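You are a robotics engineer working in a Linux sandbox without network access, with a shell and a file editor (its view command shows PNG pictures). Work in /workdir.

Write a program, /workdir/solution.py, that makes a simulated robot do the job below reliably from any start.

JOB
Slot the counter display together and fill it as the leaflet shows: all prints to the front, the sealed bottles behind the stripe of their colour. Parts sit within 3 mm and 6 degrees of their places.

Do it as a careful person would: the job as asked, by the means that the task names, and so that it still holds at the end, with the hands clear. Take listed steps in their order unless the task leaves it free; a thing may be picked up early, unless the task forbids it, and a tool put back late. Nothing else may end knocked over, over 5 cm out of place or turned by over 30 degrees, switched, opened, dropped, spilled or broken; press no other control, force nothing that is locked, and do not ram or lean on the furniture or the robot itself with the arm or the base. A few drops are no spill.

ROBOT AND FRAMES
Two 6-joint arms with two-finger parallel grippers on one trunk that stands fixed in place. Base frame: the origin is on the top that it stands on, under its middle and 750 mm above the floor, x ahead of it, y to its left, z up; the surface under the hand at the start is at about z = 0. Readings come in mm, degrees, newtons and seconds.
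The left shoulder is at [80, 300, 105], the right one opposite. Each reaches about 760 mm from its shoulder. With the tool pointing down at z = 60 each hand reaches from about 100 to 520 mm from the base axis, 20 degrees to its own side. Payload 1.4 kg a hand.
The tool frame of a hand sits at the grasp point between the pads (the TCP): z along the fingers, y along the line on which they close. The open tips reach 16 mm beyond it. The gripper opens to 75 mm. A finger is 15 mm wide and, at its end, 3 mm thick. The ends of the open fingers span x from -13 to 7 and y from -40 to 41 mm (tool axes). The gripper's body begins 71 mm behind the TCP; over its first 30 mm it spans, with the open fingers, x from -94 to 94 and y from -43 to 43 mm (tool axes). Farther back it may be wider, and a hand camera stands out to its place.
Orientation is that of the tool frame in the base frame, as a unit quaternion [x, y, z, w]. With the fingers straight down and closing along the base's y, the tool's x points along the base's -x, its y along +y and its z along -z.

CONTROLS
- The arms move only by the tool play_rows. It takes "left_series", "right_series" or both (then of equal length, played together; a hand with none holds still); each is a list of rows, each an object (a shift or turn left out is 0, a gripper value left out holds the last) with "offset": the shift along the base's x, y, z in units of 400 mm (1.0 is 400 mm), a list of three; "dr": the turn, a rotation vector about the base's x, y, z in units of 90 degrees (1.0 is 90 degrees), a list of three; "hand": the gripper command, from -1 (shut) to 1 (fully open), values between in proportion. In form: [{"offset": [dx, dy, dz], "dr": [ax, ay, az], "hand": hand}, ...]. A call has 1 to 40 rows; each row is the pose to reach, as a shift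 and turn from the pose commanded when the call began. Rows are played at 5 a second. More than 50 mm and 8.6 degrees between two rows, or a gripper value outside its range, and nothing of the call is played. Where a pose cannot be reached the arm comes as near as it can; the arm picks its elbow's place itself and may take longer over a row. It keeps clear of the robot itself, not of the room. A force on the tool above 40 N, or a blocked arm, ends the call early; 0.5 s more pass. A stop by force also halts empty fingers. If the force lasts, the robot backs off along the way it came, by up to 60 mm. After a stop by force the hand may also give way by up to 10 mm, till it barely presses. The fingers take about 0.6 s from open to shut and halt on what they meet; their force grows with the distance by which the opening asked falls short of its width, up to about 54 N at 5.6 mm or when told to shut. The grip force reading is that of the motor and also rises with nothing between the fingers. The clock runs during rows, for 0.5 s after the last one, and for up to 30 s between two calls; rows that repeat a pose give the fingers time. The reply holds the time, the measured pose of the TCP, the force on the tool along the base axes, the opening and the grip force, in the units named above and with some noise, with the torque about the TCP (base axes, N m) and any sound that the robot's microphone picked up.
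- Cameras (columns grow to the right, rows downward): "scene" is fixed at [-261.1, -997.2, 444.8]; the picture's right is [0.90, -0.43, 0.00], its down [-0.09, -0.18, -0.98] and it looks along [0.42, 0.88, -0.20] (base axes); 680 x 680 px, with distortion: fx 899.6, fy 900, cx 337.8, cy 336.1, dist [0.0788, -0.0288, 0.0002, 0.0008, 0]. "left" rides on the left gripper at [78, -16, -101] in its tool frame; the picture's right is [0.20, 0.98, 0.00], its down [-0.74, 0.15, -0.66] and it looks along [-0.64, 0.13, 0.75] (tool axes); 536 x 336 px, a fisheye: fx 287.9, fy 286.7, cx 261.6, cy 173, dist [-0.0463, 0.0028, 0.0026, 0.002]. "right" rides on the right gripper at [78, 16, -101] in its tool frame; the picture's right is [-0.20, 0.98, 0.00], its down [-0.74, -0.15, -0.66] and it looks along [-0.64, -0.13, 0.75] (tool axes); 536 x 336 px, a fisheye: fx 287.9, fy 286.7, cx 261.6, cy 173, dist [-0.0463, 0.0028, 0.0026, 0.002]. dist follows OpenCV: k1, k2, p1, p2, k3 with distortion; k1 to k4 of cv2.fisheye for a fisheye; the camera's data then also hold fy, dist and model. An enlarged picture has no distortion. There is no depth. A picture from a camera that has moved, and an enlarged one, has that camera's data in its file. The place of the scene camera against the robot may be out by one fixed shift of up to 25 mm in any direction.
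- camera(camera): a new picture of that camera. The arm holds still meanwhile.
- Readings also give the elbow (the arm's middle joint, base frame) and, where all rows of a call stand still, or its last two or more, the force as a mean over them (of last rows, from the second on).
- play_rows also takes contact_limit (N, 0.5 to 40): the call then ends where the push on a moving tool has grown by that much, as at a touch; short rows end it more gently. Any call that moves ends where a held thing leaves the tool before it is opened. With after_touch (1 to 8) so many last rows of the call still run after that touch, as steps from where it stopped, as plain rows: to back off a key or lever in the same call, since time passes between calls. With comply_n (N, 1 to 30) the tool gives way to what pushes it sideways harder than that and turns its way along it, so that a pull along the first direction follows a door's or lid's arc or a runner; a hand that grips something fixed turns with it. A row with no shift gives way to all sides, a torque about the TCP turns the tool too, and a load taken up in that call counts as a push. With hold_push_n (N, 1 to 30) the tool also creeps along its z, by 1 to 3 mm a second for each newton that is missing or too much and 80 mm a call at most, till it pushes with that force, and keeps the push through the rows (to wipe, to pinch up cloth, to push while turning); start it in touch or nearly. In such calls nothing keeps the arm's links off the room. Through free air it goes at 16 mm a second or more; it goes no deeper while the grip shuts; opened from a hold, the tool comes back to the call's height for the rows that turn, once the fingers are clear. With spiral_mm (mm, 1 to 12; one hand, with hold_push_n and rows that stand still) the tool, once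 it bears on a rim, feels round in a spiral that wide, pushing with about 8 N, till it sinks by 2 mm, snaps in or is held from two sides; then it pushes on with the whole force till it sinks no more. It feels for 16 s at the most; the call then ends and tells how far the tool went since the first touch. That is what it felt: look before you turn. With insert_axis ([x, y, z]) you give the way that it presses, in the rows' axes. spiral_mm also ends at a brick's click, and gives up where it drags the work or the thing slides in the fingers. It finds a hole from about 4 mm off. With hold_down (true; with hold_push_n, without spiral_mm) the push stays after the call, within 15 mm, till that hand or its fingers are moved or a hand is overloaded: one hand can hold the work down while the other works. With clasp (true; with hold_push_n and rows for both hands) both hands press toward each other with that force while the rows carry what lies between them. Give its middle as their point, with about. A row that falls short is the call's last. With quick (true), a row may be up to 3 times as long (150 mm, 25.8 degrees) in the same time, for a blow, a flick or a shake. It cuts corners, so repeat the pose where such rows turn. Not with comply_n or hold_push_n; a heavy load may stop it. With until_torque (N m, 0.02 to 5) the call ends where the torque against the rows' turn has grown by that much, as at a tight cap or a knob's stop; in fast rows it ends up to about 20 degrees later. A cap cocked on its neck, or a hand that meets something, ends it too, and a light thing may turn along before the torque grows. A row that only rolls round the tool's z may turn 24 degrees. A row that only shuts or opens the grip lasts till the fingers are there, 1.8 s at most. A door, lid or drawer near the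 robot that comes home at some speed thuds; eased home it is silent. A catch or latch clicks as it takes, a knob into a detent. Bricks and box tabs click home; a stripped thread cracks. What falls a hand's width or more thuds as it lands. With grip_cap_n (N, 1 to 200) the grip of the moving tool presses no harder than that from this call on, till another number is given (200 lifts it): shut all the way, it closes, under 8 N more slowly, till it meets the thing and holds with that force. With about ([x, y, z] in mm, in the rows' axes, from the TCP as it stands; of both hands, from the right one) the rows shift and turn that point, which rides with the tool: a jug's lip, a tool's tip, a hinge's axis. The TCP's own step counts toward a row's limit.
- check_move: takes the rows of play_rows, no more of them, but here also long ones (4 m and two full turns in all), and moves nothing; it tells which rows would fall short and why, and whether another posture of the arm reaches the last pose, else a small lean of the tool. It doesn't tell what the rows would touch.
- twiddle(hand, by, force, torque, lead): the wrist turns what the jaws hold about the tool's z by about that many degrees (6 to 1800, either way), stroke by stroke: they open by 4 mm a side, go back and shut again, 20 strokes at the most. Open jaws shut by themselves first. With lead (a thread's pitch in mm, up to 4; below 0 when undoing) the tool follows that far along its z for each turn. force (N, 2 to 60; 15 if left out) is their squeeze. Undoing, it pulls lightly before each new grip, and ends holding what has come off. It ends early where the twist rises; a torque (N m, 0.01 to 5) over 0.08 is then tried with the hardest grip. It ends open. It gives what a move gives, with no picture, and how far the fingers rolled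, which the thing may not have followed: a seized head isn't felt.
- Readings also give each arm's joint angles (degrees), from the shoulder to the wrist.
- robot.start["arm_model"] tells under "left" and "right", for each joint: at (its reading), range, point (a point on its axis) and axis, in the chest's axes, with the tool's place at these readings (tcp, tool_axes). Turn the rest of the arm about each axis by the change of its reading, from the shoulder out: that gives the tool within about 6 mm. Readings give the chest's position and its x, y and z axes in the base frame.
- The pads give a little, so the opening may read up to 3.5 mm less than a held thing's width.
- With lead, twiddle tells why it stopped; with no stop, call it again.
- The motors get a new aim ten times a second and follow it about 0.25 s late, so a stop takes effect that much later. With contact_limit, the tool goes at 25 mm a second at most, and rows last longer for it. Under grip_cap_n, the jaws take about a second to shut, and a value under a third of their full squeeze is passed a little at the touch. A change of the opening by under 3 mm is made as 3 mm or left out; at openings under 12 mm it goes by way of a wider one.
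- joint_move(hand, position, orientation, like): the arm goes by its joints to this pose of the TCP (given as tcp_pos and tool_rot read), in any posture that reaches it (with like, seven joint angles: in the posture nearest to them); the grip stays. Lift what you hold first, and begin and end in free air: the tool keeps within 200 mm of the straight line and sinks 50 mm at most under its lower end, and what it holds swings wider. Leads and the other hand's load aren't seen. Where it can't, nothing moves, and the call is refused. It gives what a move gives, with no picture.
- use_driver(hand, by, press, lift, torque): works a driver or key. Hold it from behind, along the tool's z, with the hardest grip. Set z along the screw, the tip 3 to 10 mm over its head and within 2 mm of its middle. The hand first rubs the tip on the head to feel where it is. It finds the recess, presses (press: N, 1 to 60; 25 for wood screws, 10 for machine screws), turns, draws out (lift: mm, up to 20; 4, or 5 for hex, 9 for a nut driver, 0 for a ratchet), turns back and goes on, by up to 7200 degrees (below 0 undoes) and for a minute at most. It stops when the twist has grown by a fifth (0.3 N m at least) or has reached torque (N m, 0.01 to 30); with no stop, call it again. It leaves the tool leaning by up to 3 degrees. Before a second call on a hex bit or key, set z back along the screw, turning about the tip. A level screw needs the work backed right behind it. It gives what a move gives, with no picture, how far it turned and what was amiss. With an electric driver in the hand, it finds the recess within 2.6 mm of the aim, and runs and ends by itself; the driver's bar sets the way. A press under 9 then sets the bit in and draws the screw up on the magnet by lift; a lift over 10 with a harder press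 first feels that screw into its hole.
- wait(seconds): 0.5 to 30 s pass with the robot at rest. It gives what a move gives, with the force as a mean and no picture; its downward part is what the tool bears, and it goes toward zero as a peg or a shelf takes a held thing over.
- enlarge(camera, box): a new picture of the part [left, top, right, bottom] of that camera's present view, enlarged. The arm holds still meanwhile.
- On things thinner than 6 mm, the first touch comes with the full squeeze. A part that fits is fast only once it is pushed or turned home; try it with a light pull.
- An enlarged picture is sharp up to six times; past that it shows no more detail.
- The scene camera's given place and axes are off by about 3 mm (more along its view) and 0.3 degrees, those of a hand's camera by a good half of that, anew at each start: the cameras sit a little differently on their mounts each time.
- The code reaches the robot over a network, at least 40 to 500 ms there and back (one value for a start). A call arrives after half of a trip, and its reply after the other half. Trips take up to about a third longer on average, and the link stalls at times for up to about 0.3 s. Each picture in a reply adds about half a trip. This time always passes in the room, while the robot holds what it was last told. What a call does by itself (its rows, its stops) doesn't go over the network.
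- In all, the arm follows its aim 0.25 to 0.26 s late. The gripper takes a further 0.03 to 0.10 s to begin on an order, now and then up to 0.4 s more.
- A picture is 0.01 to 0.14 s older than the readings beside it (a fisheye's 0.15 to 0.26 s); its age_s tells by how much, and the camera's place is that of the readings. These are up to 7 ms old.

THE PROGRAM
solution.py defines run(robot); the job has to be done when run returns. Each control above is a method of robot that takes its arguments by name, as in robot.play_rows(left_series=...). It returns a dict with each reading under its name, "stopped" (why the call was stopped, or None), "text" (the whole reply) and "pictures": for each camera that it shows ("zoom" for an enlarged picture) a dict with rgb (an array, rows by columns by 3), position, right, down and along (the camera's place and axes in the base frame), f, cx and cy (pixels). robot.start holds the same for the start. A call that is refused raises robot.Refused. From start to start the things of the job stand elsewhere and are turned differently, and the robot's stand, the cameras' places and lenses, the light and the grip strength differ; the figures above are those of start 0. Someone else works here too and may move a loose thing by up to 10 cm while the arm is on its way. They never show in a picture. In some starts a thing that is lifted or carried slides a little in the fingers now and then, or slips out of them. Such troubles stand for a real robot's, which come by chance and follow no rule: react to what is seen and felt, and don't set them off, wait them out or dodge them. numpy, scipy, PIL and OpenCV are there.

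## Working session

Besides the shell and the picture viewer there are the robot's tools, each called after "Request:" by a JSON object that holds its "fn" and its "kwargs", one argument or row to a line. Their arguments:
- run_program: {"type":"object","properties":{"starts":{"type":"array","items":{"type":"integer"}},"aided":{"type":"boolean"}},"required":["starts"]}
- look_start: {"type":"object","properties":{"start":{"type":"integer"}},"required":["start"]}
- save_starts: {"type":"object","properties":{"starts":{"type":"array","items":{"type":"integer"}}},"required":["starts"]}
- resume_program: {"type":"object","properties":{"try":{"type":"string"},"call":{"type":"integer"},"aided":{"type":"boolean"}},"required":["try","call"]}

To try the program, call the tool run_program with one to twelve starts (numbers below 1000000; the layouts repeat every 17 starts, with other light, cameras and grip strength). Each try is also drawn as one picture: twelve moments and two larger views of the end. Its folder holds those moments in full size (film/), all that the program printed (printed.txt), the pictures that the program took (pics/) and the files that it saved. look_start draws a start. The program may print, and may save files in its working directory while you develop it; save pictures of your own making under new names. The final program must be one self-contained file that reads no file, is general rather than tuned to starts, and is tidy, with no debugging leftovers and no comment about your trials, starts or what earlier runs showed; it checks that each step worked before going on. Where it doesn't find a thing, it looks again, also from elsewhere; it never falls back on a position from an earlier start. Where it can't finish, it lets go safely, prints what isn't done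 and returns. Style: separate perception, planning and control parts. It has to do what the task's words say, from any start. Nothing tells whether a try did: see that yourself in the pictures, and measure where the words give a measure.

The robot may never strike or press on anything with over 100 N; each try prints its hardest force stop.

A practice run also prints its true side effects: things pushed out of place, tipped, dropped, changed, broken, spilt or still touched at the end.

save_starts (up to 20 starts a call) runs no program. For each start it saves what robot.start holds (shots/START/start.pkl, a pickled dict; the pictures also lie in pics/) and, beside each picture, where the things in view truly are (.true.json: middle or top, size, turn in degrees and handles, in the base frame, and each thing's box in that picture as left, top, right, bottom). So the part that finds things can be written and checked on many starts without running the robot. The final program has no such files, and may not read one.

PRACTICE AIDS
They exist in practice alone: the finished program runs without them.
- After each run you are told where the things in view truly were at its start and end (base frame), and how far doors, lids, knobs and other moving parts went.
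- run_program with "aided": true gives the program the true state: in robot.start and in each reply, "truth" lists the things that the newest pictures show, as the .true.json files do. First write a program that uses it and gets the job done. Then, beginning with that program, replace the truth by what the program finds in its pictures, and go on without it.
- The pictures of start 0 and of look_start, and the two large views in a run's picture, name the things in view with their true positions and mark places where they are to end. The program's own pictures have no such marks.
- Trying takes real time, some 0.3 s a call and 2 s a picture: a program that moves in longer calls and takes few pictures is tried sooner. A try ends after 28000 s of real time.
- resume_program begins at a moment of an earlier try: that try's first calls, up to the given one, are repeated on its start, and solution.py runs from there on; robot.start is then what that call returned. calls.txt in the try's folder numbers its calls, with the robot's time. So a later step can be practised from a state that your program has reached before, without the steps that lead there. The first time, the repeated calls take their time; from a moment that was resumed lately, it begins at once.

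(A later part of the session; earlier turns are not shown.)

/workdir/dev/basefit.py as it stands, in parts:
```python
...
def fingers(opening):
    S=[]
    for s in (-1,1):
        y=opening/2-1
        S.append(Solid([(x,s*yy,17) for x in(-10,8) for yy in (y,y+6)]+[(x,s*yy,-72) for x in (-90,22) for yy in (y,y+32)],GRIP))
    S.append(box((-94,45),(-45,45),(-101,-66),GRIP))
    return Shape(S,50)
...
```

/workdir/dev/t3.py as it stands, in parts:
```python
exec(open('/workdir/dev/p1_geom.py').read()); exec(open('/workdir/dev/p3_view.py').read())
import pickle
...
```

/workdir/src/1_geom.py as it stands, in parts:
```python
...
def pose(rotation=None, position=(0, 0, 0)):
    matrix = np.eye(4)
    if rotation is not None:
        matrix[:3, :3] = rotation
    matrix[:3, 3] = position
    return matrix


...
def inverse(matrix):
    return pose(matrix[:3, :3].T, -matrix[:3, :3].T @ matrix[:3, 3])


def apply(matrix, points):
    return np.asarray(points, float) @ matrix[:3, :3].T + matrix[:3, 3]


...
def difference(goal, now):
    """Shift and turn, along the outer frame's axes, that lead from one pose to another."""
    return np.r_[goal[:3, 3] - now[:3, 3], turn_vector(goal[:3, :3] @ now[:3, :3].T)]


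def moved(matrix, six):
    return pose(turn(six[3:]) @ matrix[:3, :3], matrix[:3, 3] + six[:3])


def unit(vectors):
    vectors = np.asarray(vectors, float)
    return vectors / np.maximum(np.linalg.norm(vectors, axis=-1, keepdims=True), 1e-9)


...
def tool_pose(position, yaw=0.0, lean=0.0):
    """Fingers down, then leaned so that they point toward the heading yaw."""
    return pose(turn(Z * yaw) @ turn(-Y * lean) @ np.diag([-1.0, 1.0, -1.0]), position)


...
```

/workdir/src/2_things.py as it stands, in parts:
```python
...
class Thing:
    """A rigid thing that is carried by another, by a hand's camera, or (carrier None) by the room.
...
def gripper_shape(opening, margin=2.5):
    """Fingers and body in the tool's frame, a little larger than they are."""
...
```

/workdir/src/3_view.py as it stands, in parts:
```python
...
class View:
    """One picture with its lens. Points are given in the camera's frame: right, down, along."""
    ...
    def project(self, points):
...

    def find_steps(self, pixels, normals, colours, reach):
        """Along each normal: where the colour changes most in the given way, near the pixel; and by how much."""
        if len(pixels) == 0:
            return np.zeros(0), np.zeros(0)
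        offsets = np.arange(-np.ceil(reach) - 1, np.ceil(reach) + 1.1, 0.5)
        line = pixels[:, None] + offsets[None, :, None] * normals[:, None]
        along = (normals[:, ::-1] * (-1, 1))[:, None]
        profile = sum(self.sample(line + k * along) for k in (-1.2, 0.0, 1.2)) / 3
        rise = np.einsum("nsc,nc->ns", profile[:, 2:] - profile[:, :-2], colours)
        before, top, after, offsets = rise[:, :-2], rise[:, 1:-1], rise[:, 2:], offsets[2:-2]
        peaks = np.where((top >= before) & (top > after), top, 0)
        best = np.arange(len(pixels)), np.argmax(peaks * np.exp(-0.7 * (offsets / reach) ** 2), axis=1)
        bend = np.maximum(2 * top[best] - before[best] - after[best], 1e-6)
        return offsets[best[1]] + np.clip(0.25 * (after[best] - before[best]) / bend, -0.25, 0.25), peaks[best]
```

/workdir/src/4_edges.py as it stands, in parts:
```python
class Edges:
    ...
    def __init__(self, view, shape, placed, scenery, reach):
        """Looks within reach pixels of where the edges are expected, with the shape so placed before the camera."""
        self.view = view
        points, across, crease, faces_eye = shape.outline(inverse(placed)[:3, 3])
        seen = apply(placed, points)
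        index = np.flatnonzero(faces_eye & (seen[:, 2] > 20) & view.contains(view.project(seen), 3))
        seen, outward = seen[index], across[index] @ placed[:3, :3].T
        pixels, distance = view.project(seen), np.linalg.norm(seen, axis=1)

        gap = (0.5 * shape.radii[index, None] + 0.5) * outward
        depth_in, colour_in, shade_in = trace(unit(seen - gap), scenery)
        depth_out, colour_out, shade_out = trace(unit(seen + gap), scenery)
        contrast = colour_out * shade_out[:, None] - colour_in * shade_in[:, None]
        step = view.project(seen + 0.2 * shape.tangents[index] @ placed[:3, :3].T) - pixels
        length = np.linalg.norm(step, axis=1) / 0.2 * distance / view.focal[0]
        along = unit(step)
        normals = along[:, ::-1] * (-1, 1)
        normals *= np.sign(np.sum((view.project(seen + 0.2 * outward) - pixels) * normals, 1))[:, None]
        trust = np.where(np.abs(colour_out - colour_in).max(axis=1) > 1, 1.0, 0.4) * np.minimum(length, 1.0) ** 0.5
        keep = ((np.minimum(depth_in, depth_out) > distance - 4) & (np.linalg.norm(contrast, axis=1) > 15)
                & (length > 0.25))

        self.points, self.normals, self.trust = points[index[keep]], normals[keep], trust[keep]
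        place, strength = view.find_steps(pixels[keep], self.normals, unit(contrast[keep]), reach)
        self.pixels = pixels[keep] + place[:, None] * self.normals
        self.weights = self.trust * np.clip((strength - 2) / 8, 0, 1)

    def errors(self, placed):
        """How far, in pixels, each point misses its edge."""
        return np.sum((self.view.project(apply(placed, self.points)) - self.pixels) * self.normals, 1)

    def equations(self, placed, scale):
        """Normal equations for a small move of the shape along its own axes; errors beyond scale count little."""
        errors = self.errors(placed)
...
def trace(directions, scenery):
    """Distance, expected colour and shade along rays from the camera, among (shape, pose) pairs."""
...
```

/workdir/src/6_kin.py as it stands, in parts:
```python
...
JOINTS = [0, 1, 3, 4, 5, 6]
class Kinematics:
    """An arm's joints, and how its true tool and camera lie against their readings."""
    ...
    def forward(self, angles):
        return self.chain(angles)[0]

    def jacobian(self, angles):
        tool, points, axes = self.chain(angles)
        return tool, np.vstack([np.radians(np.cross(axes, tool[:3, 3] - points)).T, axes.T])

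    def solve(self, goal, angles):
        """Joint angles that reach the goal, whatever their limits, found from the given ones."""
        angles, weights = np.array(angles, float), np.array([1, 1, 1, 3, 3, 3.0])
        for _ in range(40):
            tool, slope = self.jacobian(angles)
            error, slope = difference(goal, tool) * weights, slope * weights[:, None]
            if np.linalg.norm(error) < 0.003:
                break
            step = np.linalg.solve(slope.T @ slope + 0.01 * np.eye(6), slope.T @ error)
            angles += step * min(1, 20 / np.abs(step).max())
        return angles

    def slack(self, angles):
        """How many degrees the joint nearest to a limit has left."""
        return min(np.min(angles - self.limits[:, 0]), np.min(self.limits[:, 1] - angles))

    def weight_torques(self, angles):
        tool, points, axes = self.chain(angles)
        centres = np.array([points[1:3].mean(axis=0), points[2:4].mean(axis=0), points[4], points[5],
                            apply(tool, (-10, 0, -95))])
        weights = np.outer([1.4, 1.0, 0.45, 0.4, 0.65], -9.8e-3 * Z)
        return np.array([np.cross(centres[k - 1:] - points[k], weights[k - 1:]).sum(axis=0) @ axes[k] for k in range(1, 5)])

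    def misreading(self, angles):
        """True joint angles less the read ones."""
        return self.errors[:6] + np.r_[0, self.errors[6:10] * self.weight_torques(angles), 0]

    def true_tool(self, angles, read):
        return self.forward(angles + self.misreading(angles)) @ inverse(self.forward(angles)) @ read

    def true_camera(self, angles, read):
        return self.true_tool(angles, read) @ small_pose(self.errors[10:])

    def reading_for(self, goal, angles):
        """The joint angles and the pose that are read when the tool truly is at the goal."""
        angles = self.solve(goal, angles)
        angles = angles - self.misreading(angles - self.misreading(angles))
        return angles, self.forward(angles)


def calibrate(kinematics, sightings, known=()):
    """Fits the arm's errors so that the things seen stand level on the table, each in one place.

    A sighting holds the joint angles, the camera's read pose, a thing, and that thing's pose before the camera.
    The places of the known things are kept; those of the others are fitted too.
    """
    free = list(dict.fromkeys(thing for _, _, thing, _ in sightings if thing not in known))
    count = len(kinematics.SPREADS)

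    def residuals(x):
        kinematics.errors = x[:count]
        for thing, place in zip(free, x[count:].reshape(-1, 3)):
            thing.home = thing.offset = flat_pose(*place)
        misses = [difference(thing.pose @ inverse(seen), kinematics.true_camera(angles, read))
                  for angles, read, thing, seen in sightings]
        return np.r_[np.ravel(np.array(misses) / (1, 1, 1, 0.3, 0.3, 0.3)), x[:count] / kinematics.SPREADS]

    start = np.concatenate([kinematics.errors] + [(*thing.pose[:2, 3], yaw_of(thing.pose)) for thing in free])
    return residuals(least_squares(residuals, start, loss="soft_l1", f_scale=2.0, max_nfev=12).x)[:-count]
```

View /workdir/v/a.png

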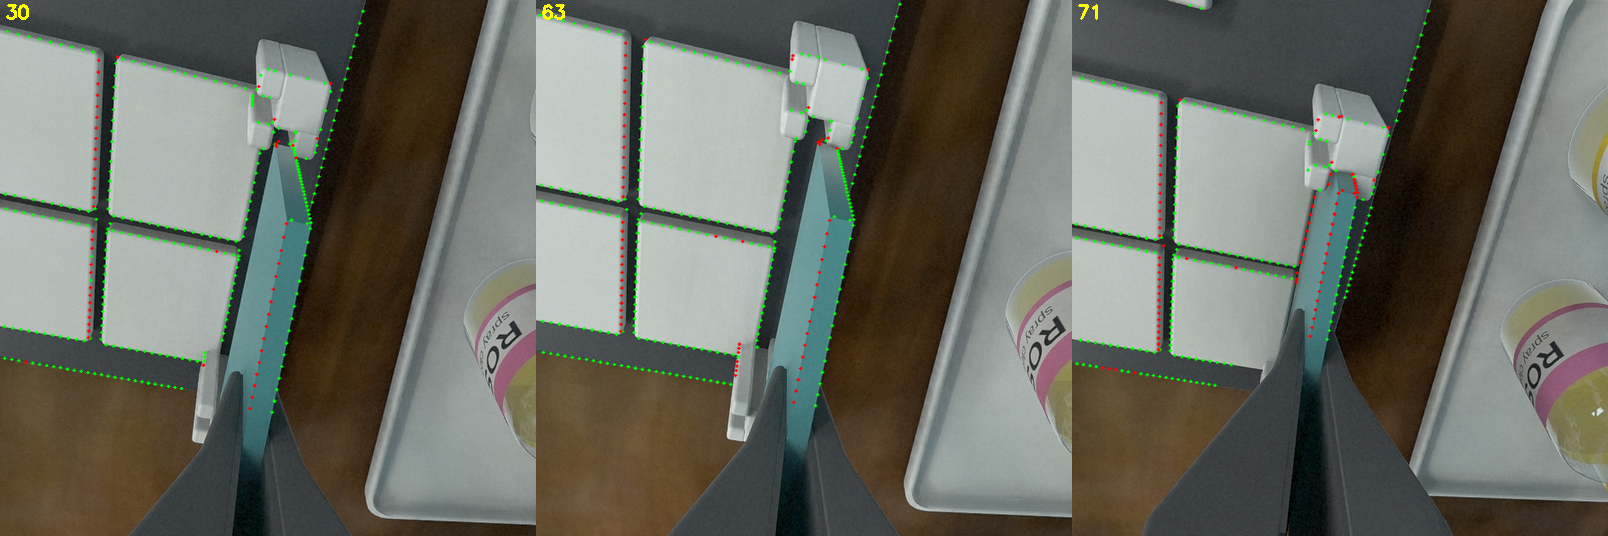

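```bash
cd /workdir/src; python3 - <<'E'
s=open('4_edges.py').read()
a=s.index("        gap = (0.5 * shape.radii"); b=s.index("    def errors(self, placed):")
s=s[:a]+'''        gap = (0.5 * shape.radii[index, None] + 0.5) * outward
        inside, outside = trace(unit(seen - gap), scenery), trace(unit(seen + gap), scenery)
        own = shape.planes[shape.owners[index]]
        clear = np.ones(len(index), bool)
        for side, (depth, _, _) in zip((-1, 1), (inside, outside)):
            met = apply(inverse(placed), unit(seen + side * gap) * np.minimum(depth, 1e4)[:, None])
            on_own = np.max(np.einsum("nfk,nk->nf", own[..., :3], met) + own[..., 3], axis=1) < 0.2
            clear &= (depth > distance - 4) | on_own
        alike = np.abs(outside[1] - inside[1]).max(axis=1) < 1
        contrast = np.where(alike[:, None], inside[1], outside[1] * outside[2][:, None] - inside[1] * inside[2][:, None])
        step = view.project(seen + 0.2 * shape.tangents[index] @ placed[:3, :3].T) - pixels
        length = np.linalg.norm(step, axis=1) / 0.2 * distance / view.focal[0]
        normals = unit(step)[:, ::-1] * (-1, 1)
        normals *= np.sign(np.sum((view.project(seen + 0.2 * outward) - pixels) * normals, 1))[:, None]
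        trust = np.where(alike, 0.35, 1.0) * np.minimum(length, 1.0) ** 0.5
        keep = clear & (length > 0.1) & np.where(alike, crease[index] | (inside[2] != outside[2]),
                                                 np.linalg.norm(contrast, axis=1) > 15)

        self.points, self.normals, self.trust = points[index[keep]], normals[keep], trust[keep]
        place, strength = view.find_steps(pixels[keep], self.normals, unit(contrast[keep]), alike[keep], reach)
        self.pixels = pixels[keep] + place[:, None] * self.normals
        self.weights = self.trust * np.clip((strength - 2) / 8, 0, 1)

'''+s[b:]
open('4_edges.py','w').write(s)
s=open('3_view.py').read()
s=s.replace('''    def find_steps(self, pixels, normals, colours, reach):
        """Along each normal: where the colour changes most in the given way, near the pixel; and by how much."""''','''    def find_steps(self, pixels, normals, colours, either_way, reach):
        """Along each normal: where, near the pixel, the picture gains most of the colour; and how much."""''')
s=s.replace('''        before, top, after, offsets =''','''        rise = np.where(either_way[:, None], np.abs(rise), rise)
        before, top, after, offsets =''')
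open('3_view.py','w').write(s)

s=open('6_kin.py').read()
a=s.index("    def solve(self"); b=s.index("    def weight_torques")
s=s[:a]+'''    def solve(self, goal, angles):
        """The readings at which the tool truly is at the goal or, where a limit forbids that, leans least from it."""
        low, high = self.limits[:, 0] + (2.5, 2.5, 30, 2.5, 2.5, 2.5), self.limits[:, 1] - 2.5
        angles, weights = np.clip(angles, low, high), np.array([1, 1, 1, 0.1, 0.1, 0.1])
        misreading = self.misreading(angles)
        for _ in range(40):
            tool, slope = self.jacobian(angles + misreading)
            error, slope = difference(goal, tool) * weights, slope * weights[:, None]
            step = np.linalg.lstsq(slope, error, rcond=None)[0]
            held = (angles >= high) & (step > 0) | (angles <= low) & (step < 0)
            if held.any():
                step = np.linalg.lstsq(slope * ~held, error, rcond=None)[0]
            longest = np.abs(step).max()
            angles = np.clip(angles + step * 12 / max(longest, 12), low, high)
            if longest < 0.02:
                break
            if longest > 0.5:
                misreading = self.misreading(angles)
        return angles

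    def reached(self, goal, angles):
        """The true pose that the tool takes when it is sent to the goal."""
        angles = self.solve(goal, angles)
        return self.forward(angles + self.misreading(angles))

'''+s[b:]
a=s.index("    def reading_for"); b=s.index("def calibrate")
s=s[:a]+"\n"+s[b:]
open('6_kin.py','w').write(s)
E
cat > 7_arm.py <<'E'


# ======================================================================================
# Control
# ======================================================================================

class Trouble(Exception):
    """A step could not be done."""


class Arm:
    """One arm with its gripper and camera. All poses given to it and read from it are true ones."""

    FRICTION = np.array([0.25, 0.4, 0.5, 0.38, 0.28, 0.3])     # degrees by which a joint stops short of its aim
    BACKLASH = np.array([0.15, 0, 0, 0, 0, 0.07])              # degrees by which a link trails its motor

    def __init__(self, robot, side):
        self.robot, self.side = robot, side
        self.kinematics = Kinematics(robot.start, side)
        self.lens = View(robot.start["pictures"][side])
        self.camera, self.fingers = Thing("camera", None), Thing("gripper", None)
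        self.aim = self.read_pose(robot.start)                   # the pose last commanded, as it would be read
        self.mount = inverse(self.aim) @ self.lens.read_pose
        self.angles = np.array(robot.start[side + "_joint angles"])[JOINTS]
        self.sag = np.zeros(6)                                   # by how much each joint's aim has to lead at rest
        self.take(robot.start)

    @property
    def tool(self):
        return self.fingers.pose

    def read_pose(self, reply):
        return pose(Rotation.from_quat(reply[self.side + "_tool_rot"]).as_matrix(), reply[self.side + "_tcp_pos"])

    def take(self, reply):
        """Takes in the readings of a reply."""
        self.motors = np.array(reply[self.side + "_joint angles"])[JOINTS]
        self.angles = np.clip(self.angles, self.motors - self.BACKLASH, self.motors + self.BACKLASH)
        self.opening = reply[self.side + "_opening"]
        self.fingers.shape = gripper_shape(self.opening)
        self.locate(self.read_pose(reply) @ self.mount)

    def locate(self, read_camera):
        kinematics = self.kinematics
        self.read_camera = kinematics.forward(self.angles) @ inverse(kinematics.forward(self.motors)) @ read_camera
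        self.camera.offset = kinematics.true_camera(self.angles, self.read_camera)
        self.fingers.offset = kinematics.true_tool(self.angles, self.read_camera @ inverse(self.mount))

    def look(self, points=None):
        """A picture: the whole view, or an enlarged part of it that holds the given points."""
        if points is None:
            picture = self.robot.camera(camera=self.side)["pictures"][self.side]
        else:
            size = np.array([self.lens.width, self.lens.height])
            pixels = np.clip(self.lens.project(apply(inverse(self.camera.pose), points)), 0, size)
            side = int(np.clip(np.ptp(pixels, axis=0).max() + 24, 100, size.min()))
            corner = np.clip((pixels.min(axis=0) + pixels.max(axis=0) - side) / 2, 0, size - side).astype(int)
            picture = self.robot.enlarge(camera=self.side, box=np.r_[corner, corner + side].tolist())["pictures"]["zoom"]
        view = View(picture)
        self.locate(view.read_pose)
        view.pose = self.camera.pose
        return view

    def play(self, aims, opening=None, **options):
        """Commands the poses, one a row. Returns whether they were played to the end."""
        for first in range(0, len(aims), 40):
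            part = aims[first:first + 40]
            rows = [{"offset": list(six[:3] / 400), "dr": list(six[3:] / 90)}
                    for six in (difference(aim, self.aim) for aim in part)]
            if opening is not None:
                rows[0]["hand"] = float(np.clip(opening / 37.5 - 1, -1, 1))
            reply = self.robot.play_rows(**{self.side + "_series": rows}, **options)
            self.take(reply)
            self.aim = self.read_pose(reply) if reply["stopped"] else part[-1]
            if reply["stopped"]:
                return False
        return True

    def move(self, *goals, step=35.0, opening=None, **options):
        """Goes through the goals along straight lines, by about step a row, each joint led against its friction."""
        kinematics = self.kinematics
        offset = inverse(self.tool) @ kinematics.forward(self.angles + kinematics.misreading(self.angles))
        aims, last, angles, lead = [self.aim], self.tool, self.angles, np.zeros(6)
        for goal in goals:
            six = difference(goal, last)
            count = int(np.ceil(max(np.linalg.norm(six[:3]) / step, np.linalg.norm(six[3:]) / 6.5, 0.01)))
            for k in range(1, count + 1):
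                before, angles = angles, kinematics.solve(moved(last, six * k / count) @ offset, angles)
                lead = np.clip(lead + (angles - before) / 0.2, -1, 1)
                aim = kinematics.forward(angles + self.sag + lead * (self.FRICTION + self.BACKLASH))
                aims += rows_between(aims[-1], aim)
            last = goal
        self.angles = angles - lead * self.BACKLASH * 0
        return self.play(aims[1:] + aims[-1:], opening, **options)

    def correct(self, goal, within=0.7, tries=1):
        """Moves again while the tool is off the goal that it was sent to, and learns the sag from the miss."""
        for _ in range(tries):
            six = difference(goal, self.tool)
            if max(np.linalg.norm(six[:3]), 1.5 * np.linalg.norm(six[3:])) < within:
                return
            self.learn(goal)
            self.move(goal)

    def learn(self, goal):
        miss = np.linalg.solve(self.kinematics.jacobian(self.angles)[1], difference(goal, self.tool))
        self.sag = np.clip(self.sag + 0.6 * np.clip(miss, -0.8, 0.8), -1, 1)

    def grip(self, opening, **options):
        return self.play([self.aim] * 2, opening, **options)


def rows_between(start, end):
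    """Poses from start to end, no farther apart than a row may go."""
    six = difference(end, start)
    count = int(np.ceil(max(np.linalg.norm(six[:3]) / 48, np.linalg.norm(six[3:]) / 8.3, 0.01)))
    return [moved(start, six * k / count) for k in range(1, count + 1)]
E
sed -i 's/        self.angles = angles - lead \* self.BACKLASH \* 0/        self.angles = angles - lead/' 7_arm.py
cd ../dev; cat > t12.py <<'E'
from lib import *
st=pickle.load(open('/workdir/shots/0/start.pkl','rb'))
K=Kinematics(st,'left'); R=Kinematics(st,'right')
def show(K,p,yaw,lean):
    G=tool_pose(p,yaw,lean); q=K.solve(G,K.rest); print(p,yaw,lean,q.round(0),'miss',difference(G,K.forward(q)).round(1))
for x,leans in ((437,(15,25)),(403,(15,25)),(369,(10,)),(335,(0,10))):
    for l in leans:
        for z in (90,120): show(K,(x,45,z),-90,l)
show(K,(335,50,170),-90,10); show(K,(293,250,170),-90,10); show(K,(222,240,60),-90,0)
for l in (55,65,75):
    for p in ((474,5,170),(474,-130,200),(350,205,235),(350,255,235),(338,255,172)): show(R,p,90,l)
E
OMP_NUM_THREADS=1 python3 t12.py
```

```text
(437, 45, 90) -90 15 [ 34.  41.  56.  75.  78. -55.] miss [ 0. -0.  0.  0.  0. -0.]
(437, 45, 120) -90 15 [ 34.  43.  45.  83.  78. -55.] miss [ 0. -0.  0. -0. -0.  0.]
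(437, 45, 90) -90 25 [ 31.  35.  67.  65.  69. -57.] miss [ 0. -0.  0.  0.  0. -0.]
(437, 45, 120) -90 25 [ 31.  35.  59.  72.  69. -57.] miss [ 0. -0.  0.  0.  0. -0.]
(403, 45, 90) -90 15 [ 37.  33.  69.  69.  78. -52.] miss [ 0. -0.  0.  0.  0. -0.]
(403, 45, 120) -90 15 [ 37.  34.  61.  76.  78. -52.] miss [ 0. -0.  0.  0.  0. -0.]
(403, 45, 90) -90 25 [ 33.  27.  79.  60.  69. -54.] miss [ 0.  0.  0.  0.  0. -0.]
(403, 45, 120) -90 25 [ 33.  27.  72.  67.  69. -54.] miss [ 0. -0.  0.  0.  0. -0.]
(369, 45, 90) -90 10 [ 41.  29.  75.  70.  82. -48.] miss [ 0. -0.  0. -0.  0.  0.]
(369, 45, 120) -90 10 [ 41.  30.  67.  77.  82. -48.] miss [ 0. -0.  0.  0.  0. -0.]
(335, 45, 90) -90 0 [ 47.  31.  74.  76.  90. -43.] miss [ 0. -0.  0. -0. -0.  0.]
(335, 45, 120) -90 0 [ 47.  31.  66.  83.  90. -43.] miss [ 0. -0.  0. -0.  0. -0.]
(335, 45, 90) -90 10 [ 44.  23.  83.  66.  83. -45.] miss [ 0. -0.  0. -0. -0. -0.]
(335, 45, 120) -90 10 [ 44.  23.  77.  73.  83. -45.] miss [ 0. -0.  0.  0. -0.  0.]
(335, 50, 170) -90 10 [ 44.  25.  63.  85.  83. -46.] miss [ 0. -0.  0.  0. -0.  0.]
(293, 250, 170) -90 10 [ 15.  -6.  99.  85.  80. -74.] miss [ 0.  0.  0.  0. -0.  0.]
(222, 240, 60) -90 0 [ 33. -16. 133.  63.  90. -57.] miss [ 0. -0. -0.  0. -0. -0.]
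(474, 5, 170) 90 55 [ 25.  35.  59.  55.  42. -51.] miss [ 0.  0.  0. -0.  0. -0.]
(474, -130, 200) 90 55 [  8.  33.  53.  83.  36. -76.] miss [ 0.  0.  0. -0.  0.  0.]
(350, 205, 235) 90 55 [ 54.  44.  32.  53.  61. -22.] miss [ 0.   0.   0.  -1.4  0.5  0.5]
(350, 255, 235) 90 55 [ 57.  48.  32.  40.  64. -17.] miss [ 0.   0.   0.  -8.2  2.8  2.6]
(338, 255, 172) 90 55 [ 58.  52.  32.  45.  64. -20.] miss [ 0.  0.  0. -0.  0.  0.]
(474, 5, 170) 90 65 [ 23.  29.  74.  37.  33. -45.] miss [ 0.  0.  0.  0. -0. -0.]
(474, -130, 200) 90 65 [  5.  31.  62.  77.  26. -78.] miss [ 0.  0.  0. -0.  0.  0.]
(350, 205, 235) 90 65 [ 52.  33.  58.  30.  56. -18.] miss [ 0.  0.  0. -0.  0.  0.]
(350, 255, 235) 90 65 [ 56.  48.  32.  39.  59. -16.] miss [ 0.  0.  0. -0.  0.  0.]
(338, 255, 172) 90 65 [ 57.  40.  61.  18.  60. -16.] miss [ 0.  0.  0. -0.  0. -0.]
(474, 5, 170) 90 75 [ 21.  26.  88.  14.  25. -35.] miss [ 0.  0.  0.  0. -0. -0.]
(474, -130, 200) 90 75 [  3.  29.  69.  71.  15. -79.] miss [ 0. -0. -0. -0. -0. -0.]
(350, 205, 235) 90 75 [ 51.  26.  77.   6.  52. -12.] miss [ 0.  0.  0. -0. -0.  0.]
(350, 255, 235) 90 75 [ 54.  37.  61.  11.  56. -10.] miss [0. 0. 0. 0. 0. 0.]
(338, 255, 172) 90 75 [ 56.  35.  78.  -5.  57. -10.] miss [0. 0. 0. 0. 0. 0.]
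```

```bash
cd /workdir; ls; wc -l src/*.py dev/*.py; cat build.sh; cat src/1_geom.py src/2_things.py
```

```text
__pycache__
build.sh
dev
mont.py
pics
runs
shots
solution.py
src
start0
v
  158 src/1_geom.py
  115 src/2_things.py
   64 src/3_view.py
  152 src/4_edges.py
  100 src/6_kin.py
  117 src/7_arm.py
   65 src/8_job.py
   48 dev/ba.py
   72 dev/basefit.py
   21 dev/e1.py
   30 dev/e2.py
   23 dev/e3.py
   15 dev/e4.py
   21 dev/e5.py
   35 dev/e6.py
   29 dev/exp_common.py
   42 dev/hooks.py
   28 dev/kfit.py
   46 dev/kin0.py
   64 dev/lib.py
  156 dev/p1_geom.py
   47 dev/p3_view.py
   83 dev/p4_edges.py
   44 dev/rackfit.py
   18 dev/t1.py
   10 dev/t10.py
    9 dev/t11.py
   11 dev/t12.py
   18 dev/t2.py
   10 dev/t3.py
   17 dev/t4.py
   14 dev/t5.py
   14 dev/t6.py
   16 dev/t7.py
   20 dev/t8.py
   16 dev/t9.py
 1748 total
#!/bin/sh
cd /workdir; cat src/*.py > solution.py
[ "$1" = final ] || cat dev/hooks.py >> solution.py
python3 -m py_compile solution.py
"""Slots the counter display together and fills it, following its leaflet.

The file has four parts: geometry and the shapes of the things, perception, planning, and control.
Lengths are in mm and angles in degrees. A pose is a 4 x 4 matrix.
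"""
import cv2
import numpy as np
from scipy.optimize import least_squares
from scipy.spatial import ConvexHull
from scipy.spatial.transform import Rotation

# ======================================================================================
# Geometry
# ======================================================================================

X, Y, Z = np.eye(3)


def pose(rotation=None, position=(0, 0, 0)):
    matrix = np.eye(4)
    if rotation is not None:
        matrix[:3, :3] = rotation
    matrix[:3, 3] = position
    return matrix


def shift(x=0.0, y=0.0, z=0.0):
    return pose(None, (x, y, z))


def turn(vector):
    """Rotation matrix of a rotation vector in degrees."""
    return cv2.Rodrigues(np.radians(np.asarray(vector, float)))[0]


def turn_vector(rotation):
    return np.degrees(Rotation.from_matrix(rotation).as_rotvec())


def flat_pose(x, y, yaw, z=0.0):
    return pose(turn(Z * yaw), (x, y, z))


def yaw_of(matrix):
    return np.degrees(np.arctan2(matrix[1, 0], matrix[0, 0]))


def inverse(matrix):
    return pose(matrix[:3, :3].T, -matrix[:3, :3].T @ matrix[:3, 3])


def apply(matrix, points):
    return np.asarray(points, float) @ matrix[:3, :3].T + matrix[:3, 3]


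def small_pose(six):
    return pose(turn(six[3:]), six[:3])


def six_of(matrix):
    return np.r_[matrix[:3, 3], turn_vector(matrix[:3, :3])]


def difference(goal, now):
    """Shift and turn, along the outer frame's axes, that lead from one pose to another."""
    return np.r_[goal[:3, 3] - now[:3, 3], turn_vector(goal[:3, :3] @ now[:3, :3].T)]


def moved(matrix, six):
    return pose(turn(six[3:]) @ matrix[:3, :3], matrix[:3, 3] + six[:3])


def unit(vectors):
    vectors = np.asarray(vectors, float)
    return vectors / np.maximum(np.linalg.norm(vectors, axis=-1, keepdims=True), 1e-9)


def wrap(angle, period=360.0):
    return (angle + period / 2) % period - period / 2


def tool_pose(position, yaw=0.0, lean=0.0):
    """Fingers down, then leaned so that they point toward the heading yaw."""
    return pose(turn(Z * yaw) @ turn(-Y * lean) @ np.diag([-1.0, 1.0, -1.0]), position)


class Solid:
    """A convex solid with rounded edges: its face planes, and its edges with the faces that meet there."""

    def __init__(self, corners, colour, radius=0.0):
        self.corners = np.asarray(corners, float)
        self.colour, self.radius = colour, radius
        planes = ConvexHull(self.corners).equations
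        self.planes = planes[np.sort(np.unique(planes.round(4) + 0.0, axis=0, return_index=True)[1])]
        on_plane = np.abs(self.corners @ self.planes[:, :3].T + self.planes[:, 3]) < 1e-4
        self.edges = []
        for i in range(len(self.planes)):
            for j in range(i):
                ends = self.corners[on_plane[:, i] & on_plane[:, j]]
                if len(ends) == 2:
                    self.edges.append((ends[0], ends[1], self.planes[i, :3], self.planes[j, :3]))


def box(xs, ys, zs, colour, radius=0.0):
    return Solid([(x, y, z) for x in xs for y in ys for z in zs], colour, radius)


class Shape:
    """A rigid group of solids, with points spread along their edges."""

    def __init__(self, solids, spacing=3.0):
        self.solids = solids
        faces = max(len(solid.planes) for solid in solids)
        self.planes = np.array([np.resize(solid.planes, (faces, 4)) for solid in solids], np.float32)
        self.colours = np.array([solid.colour for solid in solids], float)
        self.corners = np.vstack([solid.corners for solid in solids])
        self.middle = (self.corners.min(axis=0) + self.corners.max(axis=0)) / 2
        self.extent = np.linalg.norm(self.corners - self.middle, axis=1).max()
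        rows = []
        for index, solid in enumerate(solids):
            for start, end, normal_a, normal_b in solid.edges:
                length = np.linalg.norm(end - start)
                margin = min(solid.radius + 0.7, 0.4 * length)
                count = max(2, round((length - 2 * margin) / spacing))
                for along in np.linspace(margin, length - margin, count):
                    tangent = (end - start) / length
                    rows.append(np.r_[start + along * tangent, tangent, normal_a, normal_b, solid.radius, index])
        rows = np.array(rows)
        self.points, self.tangents = rows[:, 0:3], rows[:, 3:6]
        self.normals_a, self.normals_b = rows[:, 6:9], rows[:, 9:12]
        self.radii, self.owners = rows[:, 12], rows[:, 13].astype(int)

    def cast(self, origin, directions):
        """For each ray: the distance to the first solid met (inf if none), that solid, and the face's normal."""
        normals = self.planes[..., :3]
        height = normals @ origin.astype(np.float32) + self.planes[..., 3]
        slope = (directions.astype(np.float32) @ normals.reshape(-1, 3).T).reshape(-1, *height.shape)
        slope[np.abs(slope) < 1e-7] = 1e-7
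        reach = -height / slope
        entries = np.where(slope < 0, reach, -np.inf)
        entry, leave = entries.max(axis=2), np.where(slope > 0, reach, np.inf).min(axis=2)
        entry = np.where((entry < leave) & (entry > 0), entry, np.inf)
        solid = entry.argmin(axis=1)
        rays = np.arange(len(directions))
        return entry[rays, solid], solid, normals[solid, entries[rays, solid].argmax(axis=1)]

    def outline(self, eye):
        """The edge points that face the eye, moved onto the rounding; with the side on which each looks outward."""
        sight = unit(eye - self.points)
        facing_a, facing_b = np.sum(sight * self.normals_a, 1), np.sum(sight * self.normals_b, 1)
        middle = self.normals_a + self.normals_b
        axis = self.points - middle * (self.radii / (1 + np.sum(self.normals_a * self.normals_b, 1)))[:, None]
        across = unit(np.cross(self.tangents, sight))
        across *= np.where(np.sum(across * middle, 1) < 0, -1, 1)[:, None]
        crease = np.minimum(facing_a, facing_b) > 0.03
        points = axis + self.radii[:, None] * np.where(crease[:, None], unit(middle), across)
        return points, across, crease, np.maximum(facing_a, facing_b) > 0.03



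# ======================================================================================
# The things of the job
# ======================================================================================

TABLE, WHITE, PLATE, GRIPPER = (60, 38, 20), (190, 195, 190), (40, 45, 52), (35, 35, 38)
KRAFT, TEAL, RACK, RAIL = (135, 110, 75), (20, 85, 90), (115, 85, 62), (75, 55, 38)
YELLOW, GREEN, PINK, PAPER = (170, 145, 20), (35, 115, 70), (140, 70, 115), (170, 172, 175)

FLOOR, TILE_TOP, POST_TOP = 12.0, 20.0, 52.0     # heights on the display's base
PITCH = 45.0                                     # from one bottle's cell to the next
RACK_FLOOR = 8.0


class Thing:
    """A rigid thing that is carried by another, by a hand's camera, or (carrier None) by the room.

    home is where it is expected on its carrier, play how far it may be from there (three shifts and three
    turns along its own axes), and offset where it was last seen.
    """

    def __init__(self, name, shape):
        self.name, self.shape = name, shape
        self.put(None, np.eye(4), (4, 4, 4, 1, 1, 1))

    def put(self, carrier, home, play):
        self.carrier, self.home, self.offset, self.play = carrier, home, home, np.array(play, float)

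    @property
    def pose(self):
        return self.offset if self.carrier is None else self.carrier.pose @ self.offset


class Board(Thing):
    """A board of the kit. Its x runs along it, its y through it and its z up from the middle of its foot."""

    def __init__(self, name, solids, slot, seat, sag=0.0):
        super().__init__(name, Shape(solids, 2.0))
        self.length, self.thickness, self.height = np.ptp(solids[0].corners, axis=0)
        self.length, self.height = np.ptp(self.shape.corners, axis=0)[[0, 2]]
        self.in_rack = pose(turn(Y * sag) @ turn(Z * -90), (slot_x(slot), 0, RACK_FLOOR))
        self.seat = flat_pose(*seat, FLOOR)


def slot_x(slot):
    return -119.0 + 34.0 * slot


def base_shape():
    solids = [box((-82, 62), (-85, 85), (0, FLOOR), PLATE, 2.0)]
    for x in (-PITCH / 2, PITCH / 2):
        for y in (-PITCH, 0, PITCH):
            solids.append(box((x - 20.55, x + 20.55), (y - 20.55, y + 20.55), (FLOOR, TILE_TOP), WHITE, 1.1))
    pillars = (((37.45, 43.1), (60, 65.6)), ((42.4, 53.5), (64.85, 76.05)),
               ((37.45, 42.4), (70.45, 76.05)), ((47.95, 53.5), (60, 64.85)))
    for a in (-1, 1):
        for b in (-1, 1):
            solids += [box(a * np.array(xs), b * np.array(ys), (FLOOR, POST_TOP), WHITE, 1.0) for xs, ys in pillars]
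        solids.append(box((-71 + 1.4 * a, -71 + 7.6 * a), (-31, 31), (FLOOR, TILE_TOP), WHITE, 1.0))
        solids.append(box((-74, -68), (26 * a, 32 * a), (FLOOR, TILE_TOP), WHITE, 1.0))
    return Shape(solids, 2.5)


def rack_shape():
    solids = [box((-135.3, 135.3), (-72.1, 72.1), (0, RACK_FLOOR), RACK, 1.3)]
    for slot, thickness in enumerate((2, 3, 3, 3, 4, 4, 4, 4)):
        for a in (-1, 1):
            xs = slot_x(slot) + a * (thickness / 2 + np.array([0.3, 6.6]))
            solids.append(box(xs, (-34.8, 34.8), (RACK_FLOOR, 19.5 if slot < 4 else 26), RAIL, 1.3))
    return Shape(solids, 4.0)


def kit():
    """The boards by their names, each with its slot in the rack and its seat (x, y, yaw) on the base."""
    def sheet(outline, thickness, colour):
        return Solid([(x, y, z) for x, z in outline for y in (-thickness / 2, thickness / 2)], colour)

    def plain(xs, zs, thickness, colour):
        return sheet([(x, z) for x in xs for z in zs], thickness, colour)

    def label(xs, zs, colour):
        return box(xs, (-2.05, -1.9), zs, colour)

    side = [sheet([(-42, 0), (42, 0), (42, 85), (-42, 52.3)], 4, TEAL)]
    short = [plain((-43, 43), (25, 50), 3, KRAFT)] + [plain((1.9 * a, 43 * a), (0, 25), 3, KRAFT) for a in (-1, 1)]
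    long = [plain((-65.5, 65.5), (0, 25), 3, KRAFT),
            sheet([(a * x, z) for a in (-1, 1) for x, z in ((20.6, 25), (20.6, 47.6), (18.2, 50))], 3, KRAFT)]
    for a in (-1, 1):
        wing = ((24.4, 25), (24.4, 47.6), (26.8, 50), (65.5, 50), (65.5, 25))
        long.append(sheet([(a * x, z) for x, z in wing], 3, KRAFT))
    front = [plain((-64.5, 64.5), (0, 52), 4, TEAL)]
    front += [label((x, x + 39.4), (8.6, 48.7), colour) for x, colour in ((-59.1, YELLOW), (-19.7, GREEN), (19.7, PINK))]
    sign = [plain((-64.5, 64.5), (0, 185), 4, TEAL),
            label((-58.7, 58.7), (141.3, 182.3), PAPER), label((-58.7, 58.7), (134, 141.3), YELLOW)]
    boards = [Board("left side board", side, 5, (0, 68, 0)),
              Board("right side board", side, 6, (0, -68, 0)),
              Board("long divider", long, 3, (0, 0, -90)),
              Board("left short divider", short, 2, (0, PITCH / 2, 0), -3),
              Board("right short divider", short, 1, (0, -PITCH / 2, 0), -3),
              Board("front board", front, 4, (-45.5, 0, -90)),
              Board("sign", sign, 7, (45.5, 0, -90), 2),
              Board("price ticket", [plain((-25, 25), (0, 32), 2, YELLOW)], 0, (-71, 0, -90), 2)]
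    return {board.name: board for board in boards}


def gripper_shape(opening, margin=2.5):
    """Fingers and body in the tool's frame, a little larger than they are."""
    solids = [box((-94, 32), (-45, 45), (-101, -66), GRIPPER)]
    for a in (-1, 1):
        inner = max(opening / 2 - margin, 0)
        tip = [(x, a * y, 16 + margin) for x in (-8 - margin, 7.5 + margin) for y in (inner, opening / 2 + 3 + margin)]
        root = [(x, a * y, -68) for x in (-90, 14 + margin) for y in (inner, opening / 2 + 25 + margin)]
        solids.append(Solid(tip + root, GRIPPER))
    return Shape(solids, 8.0)
```

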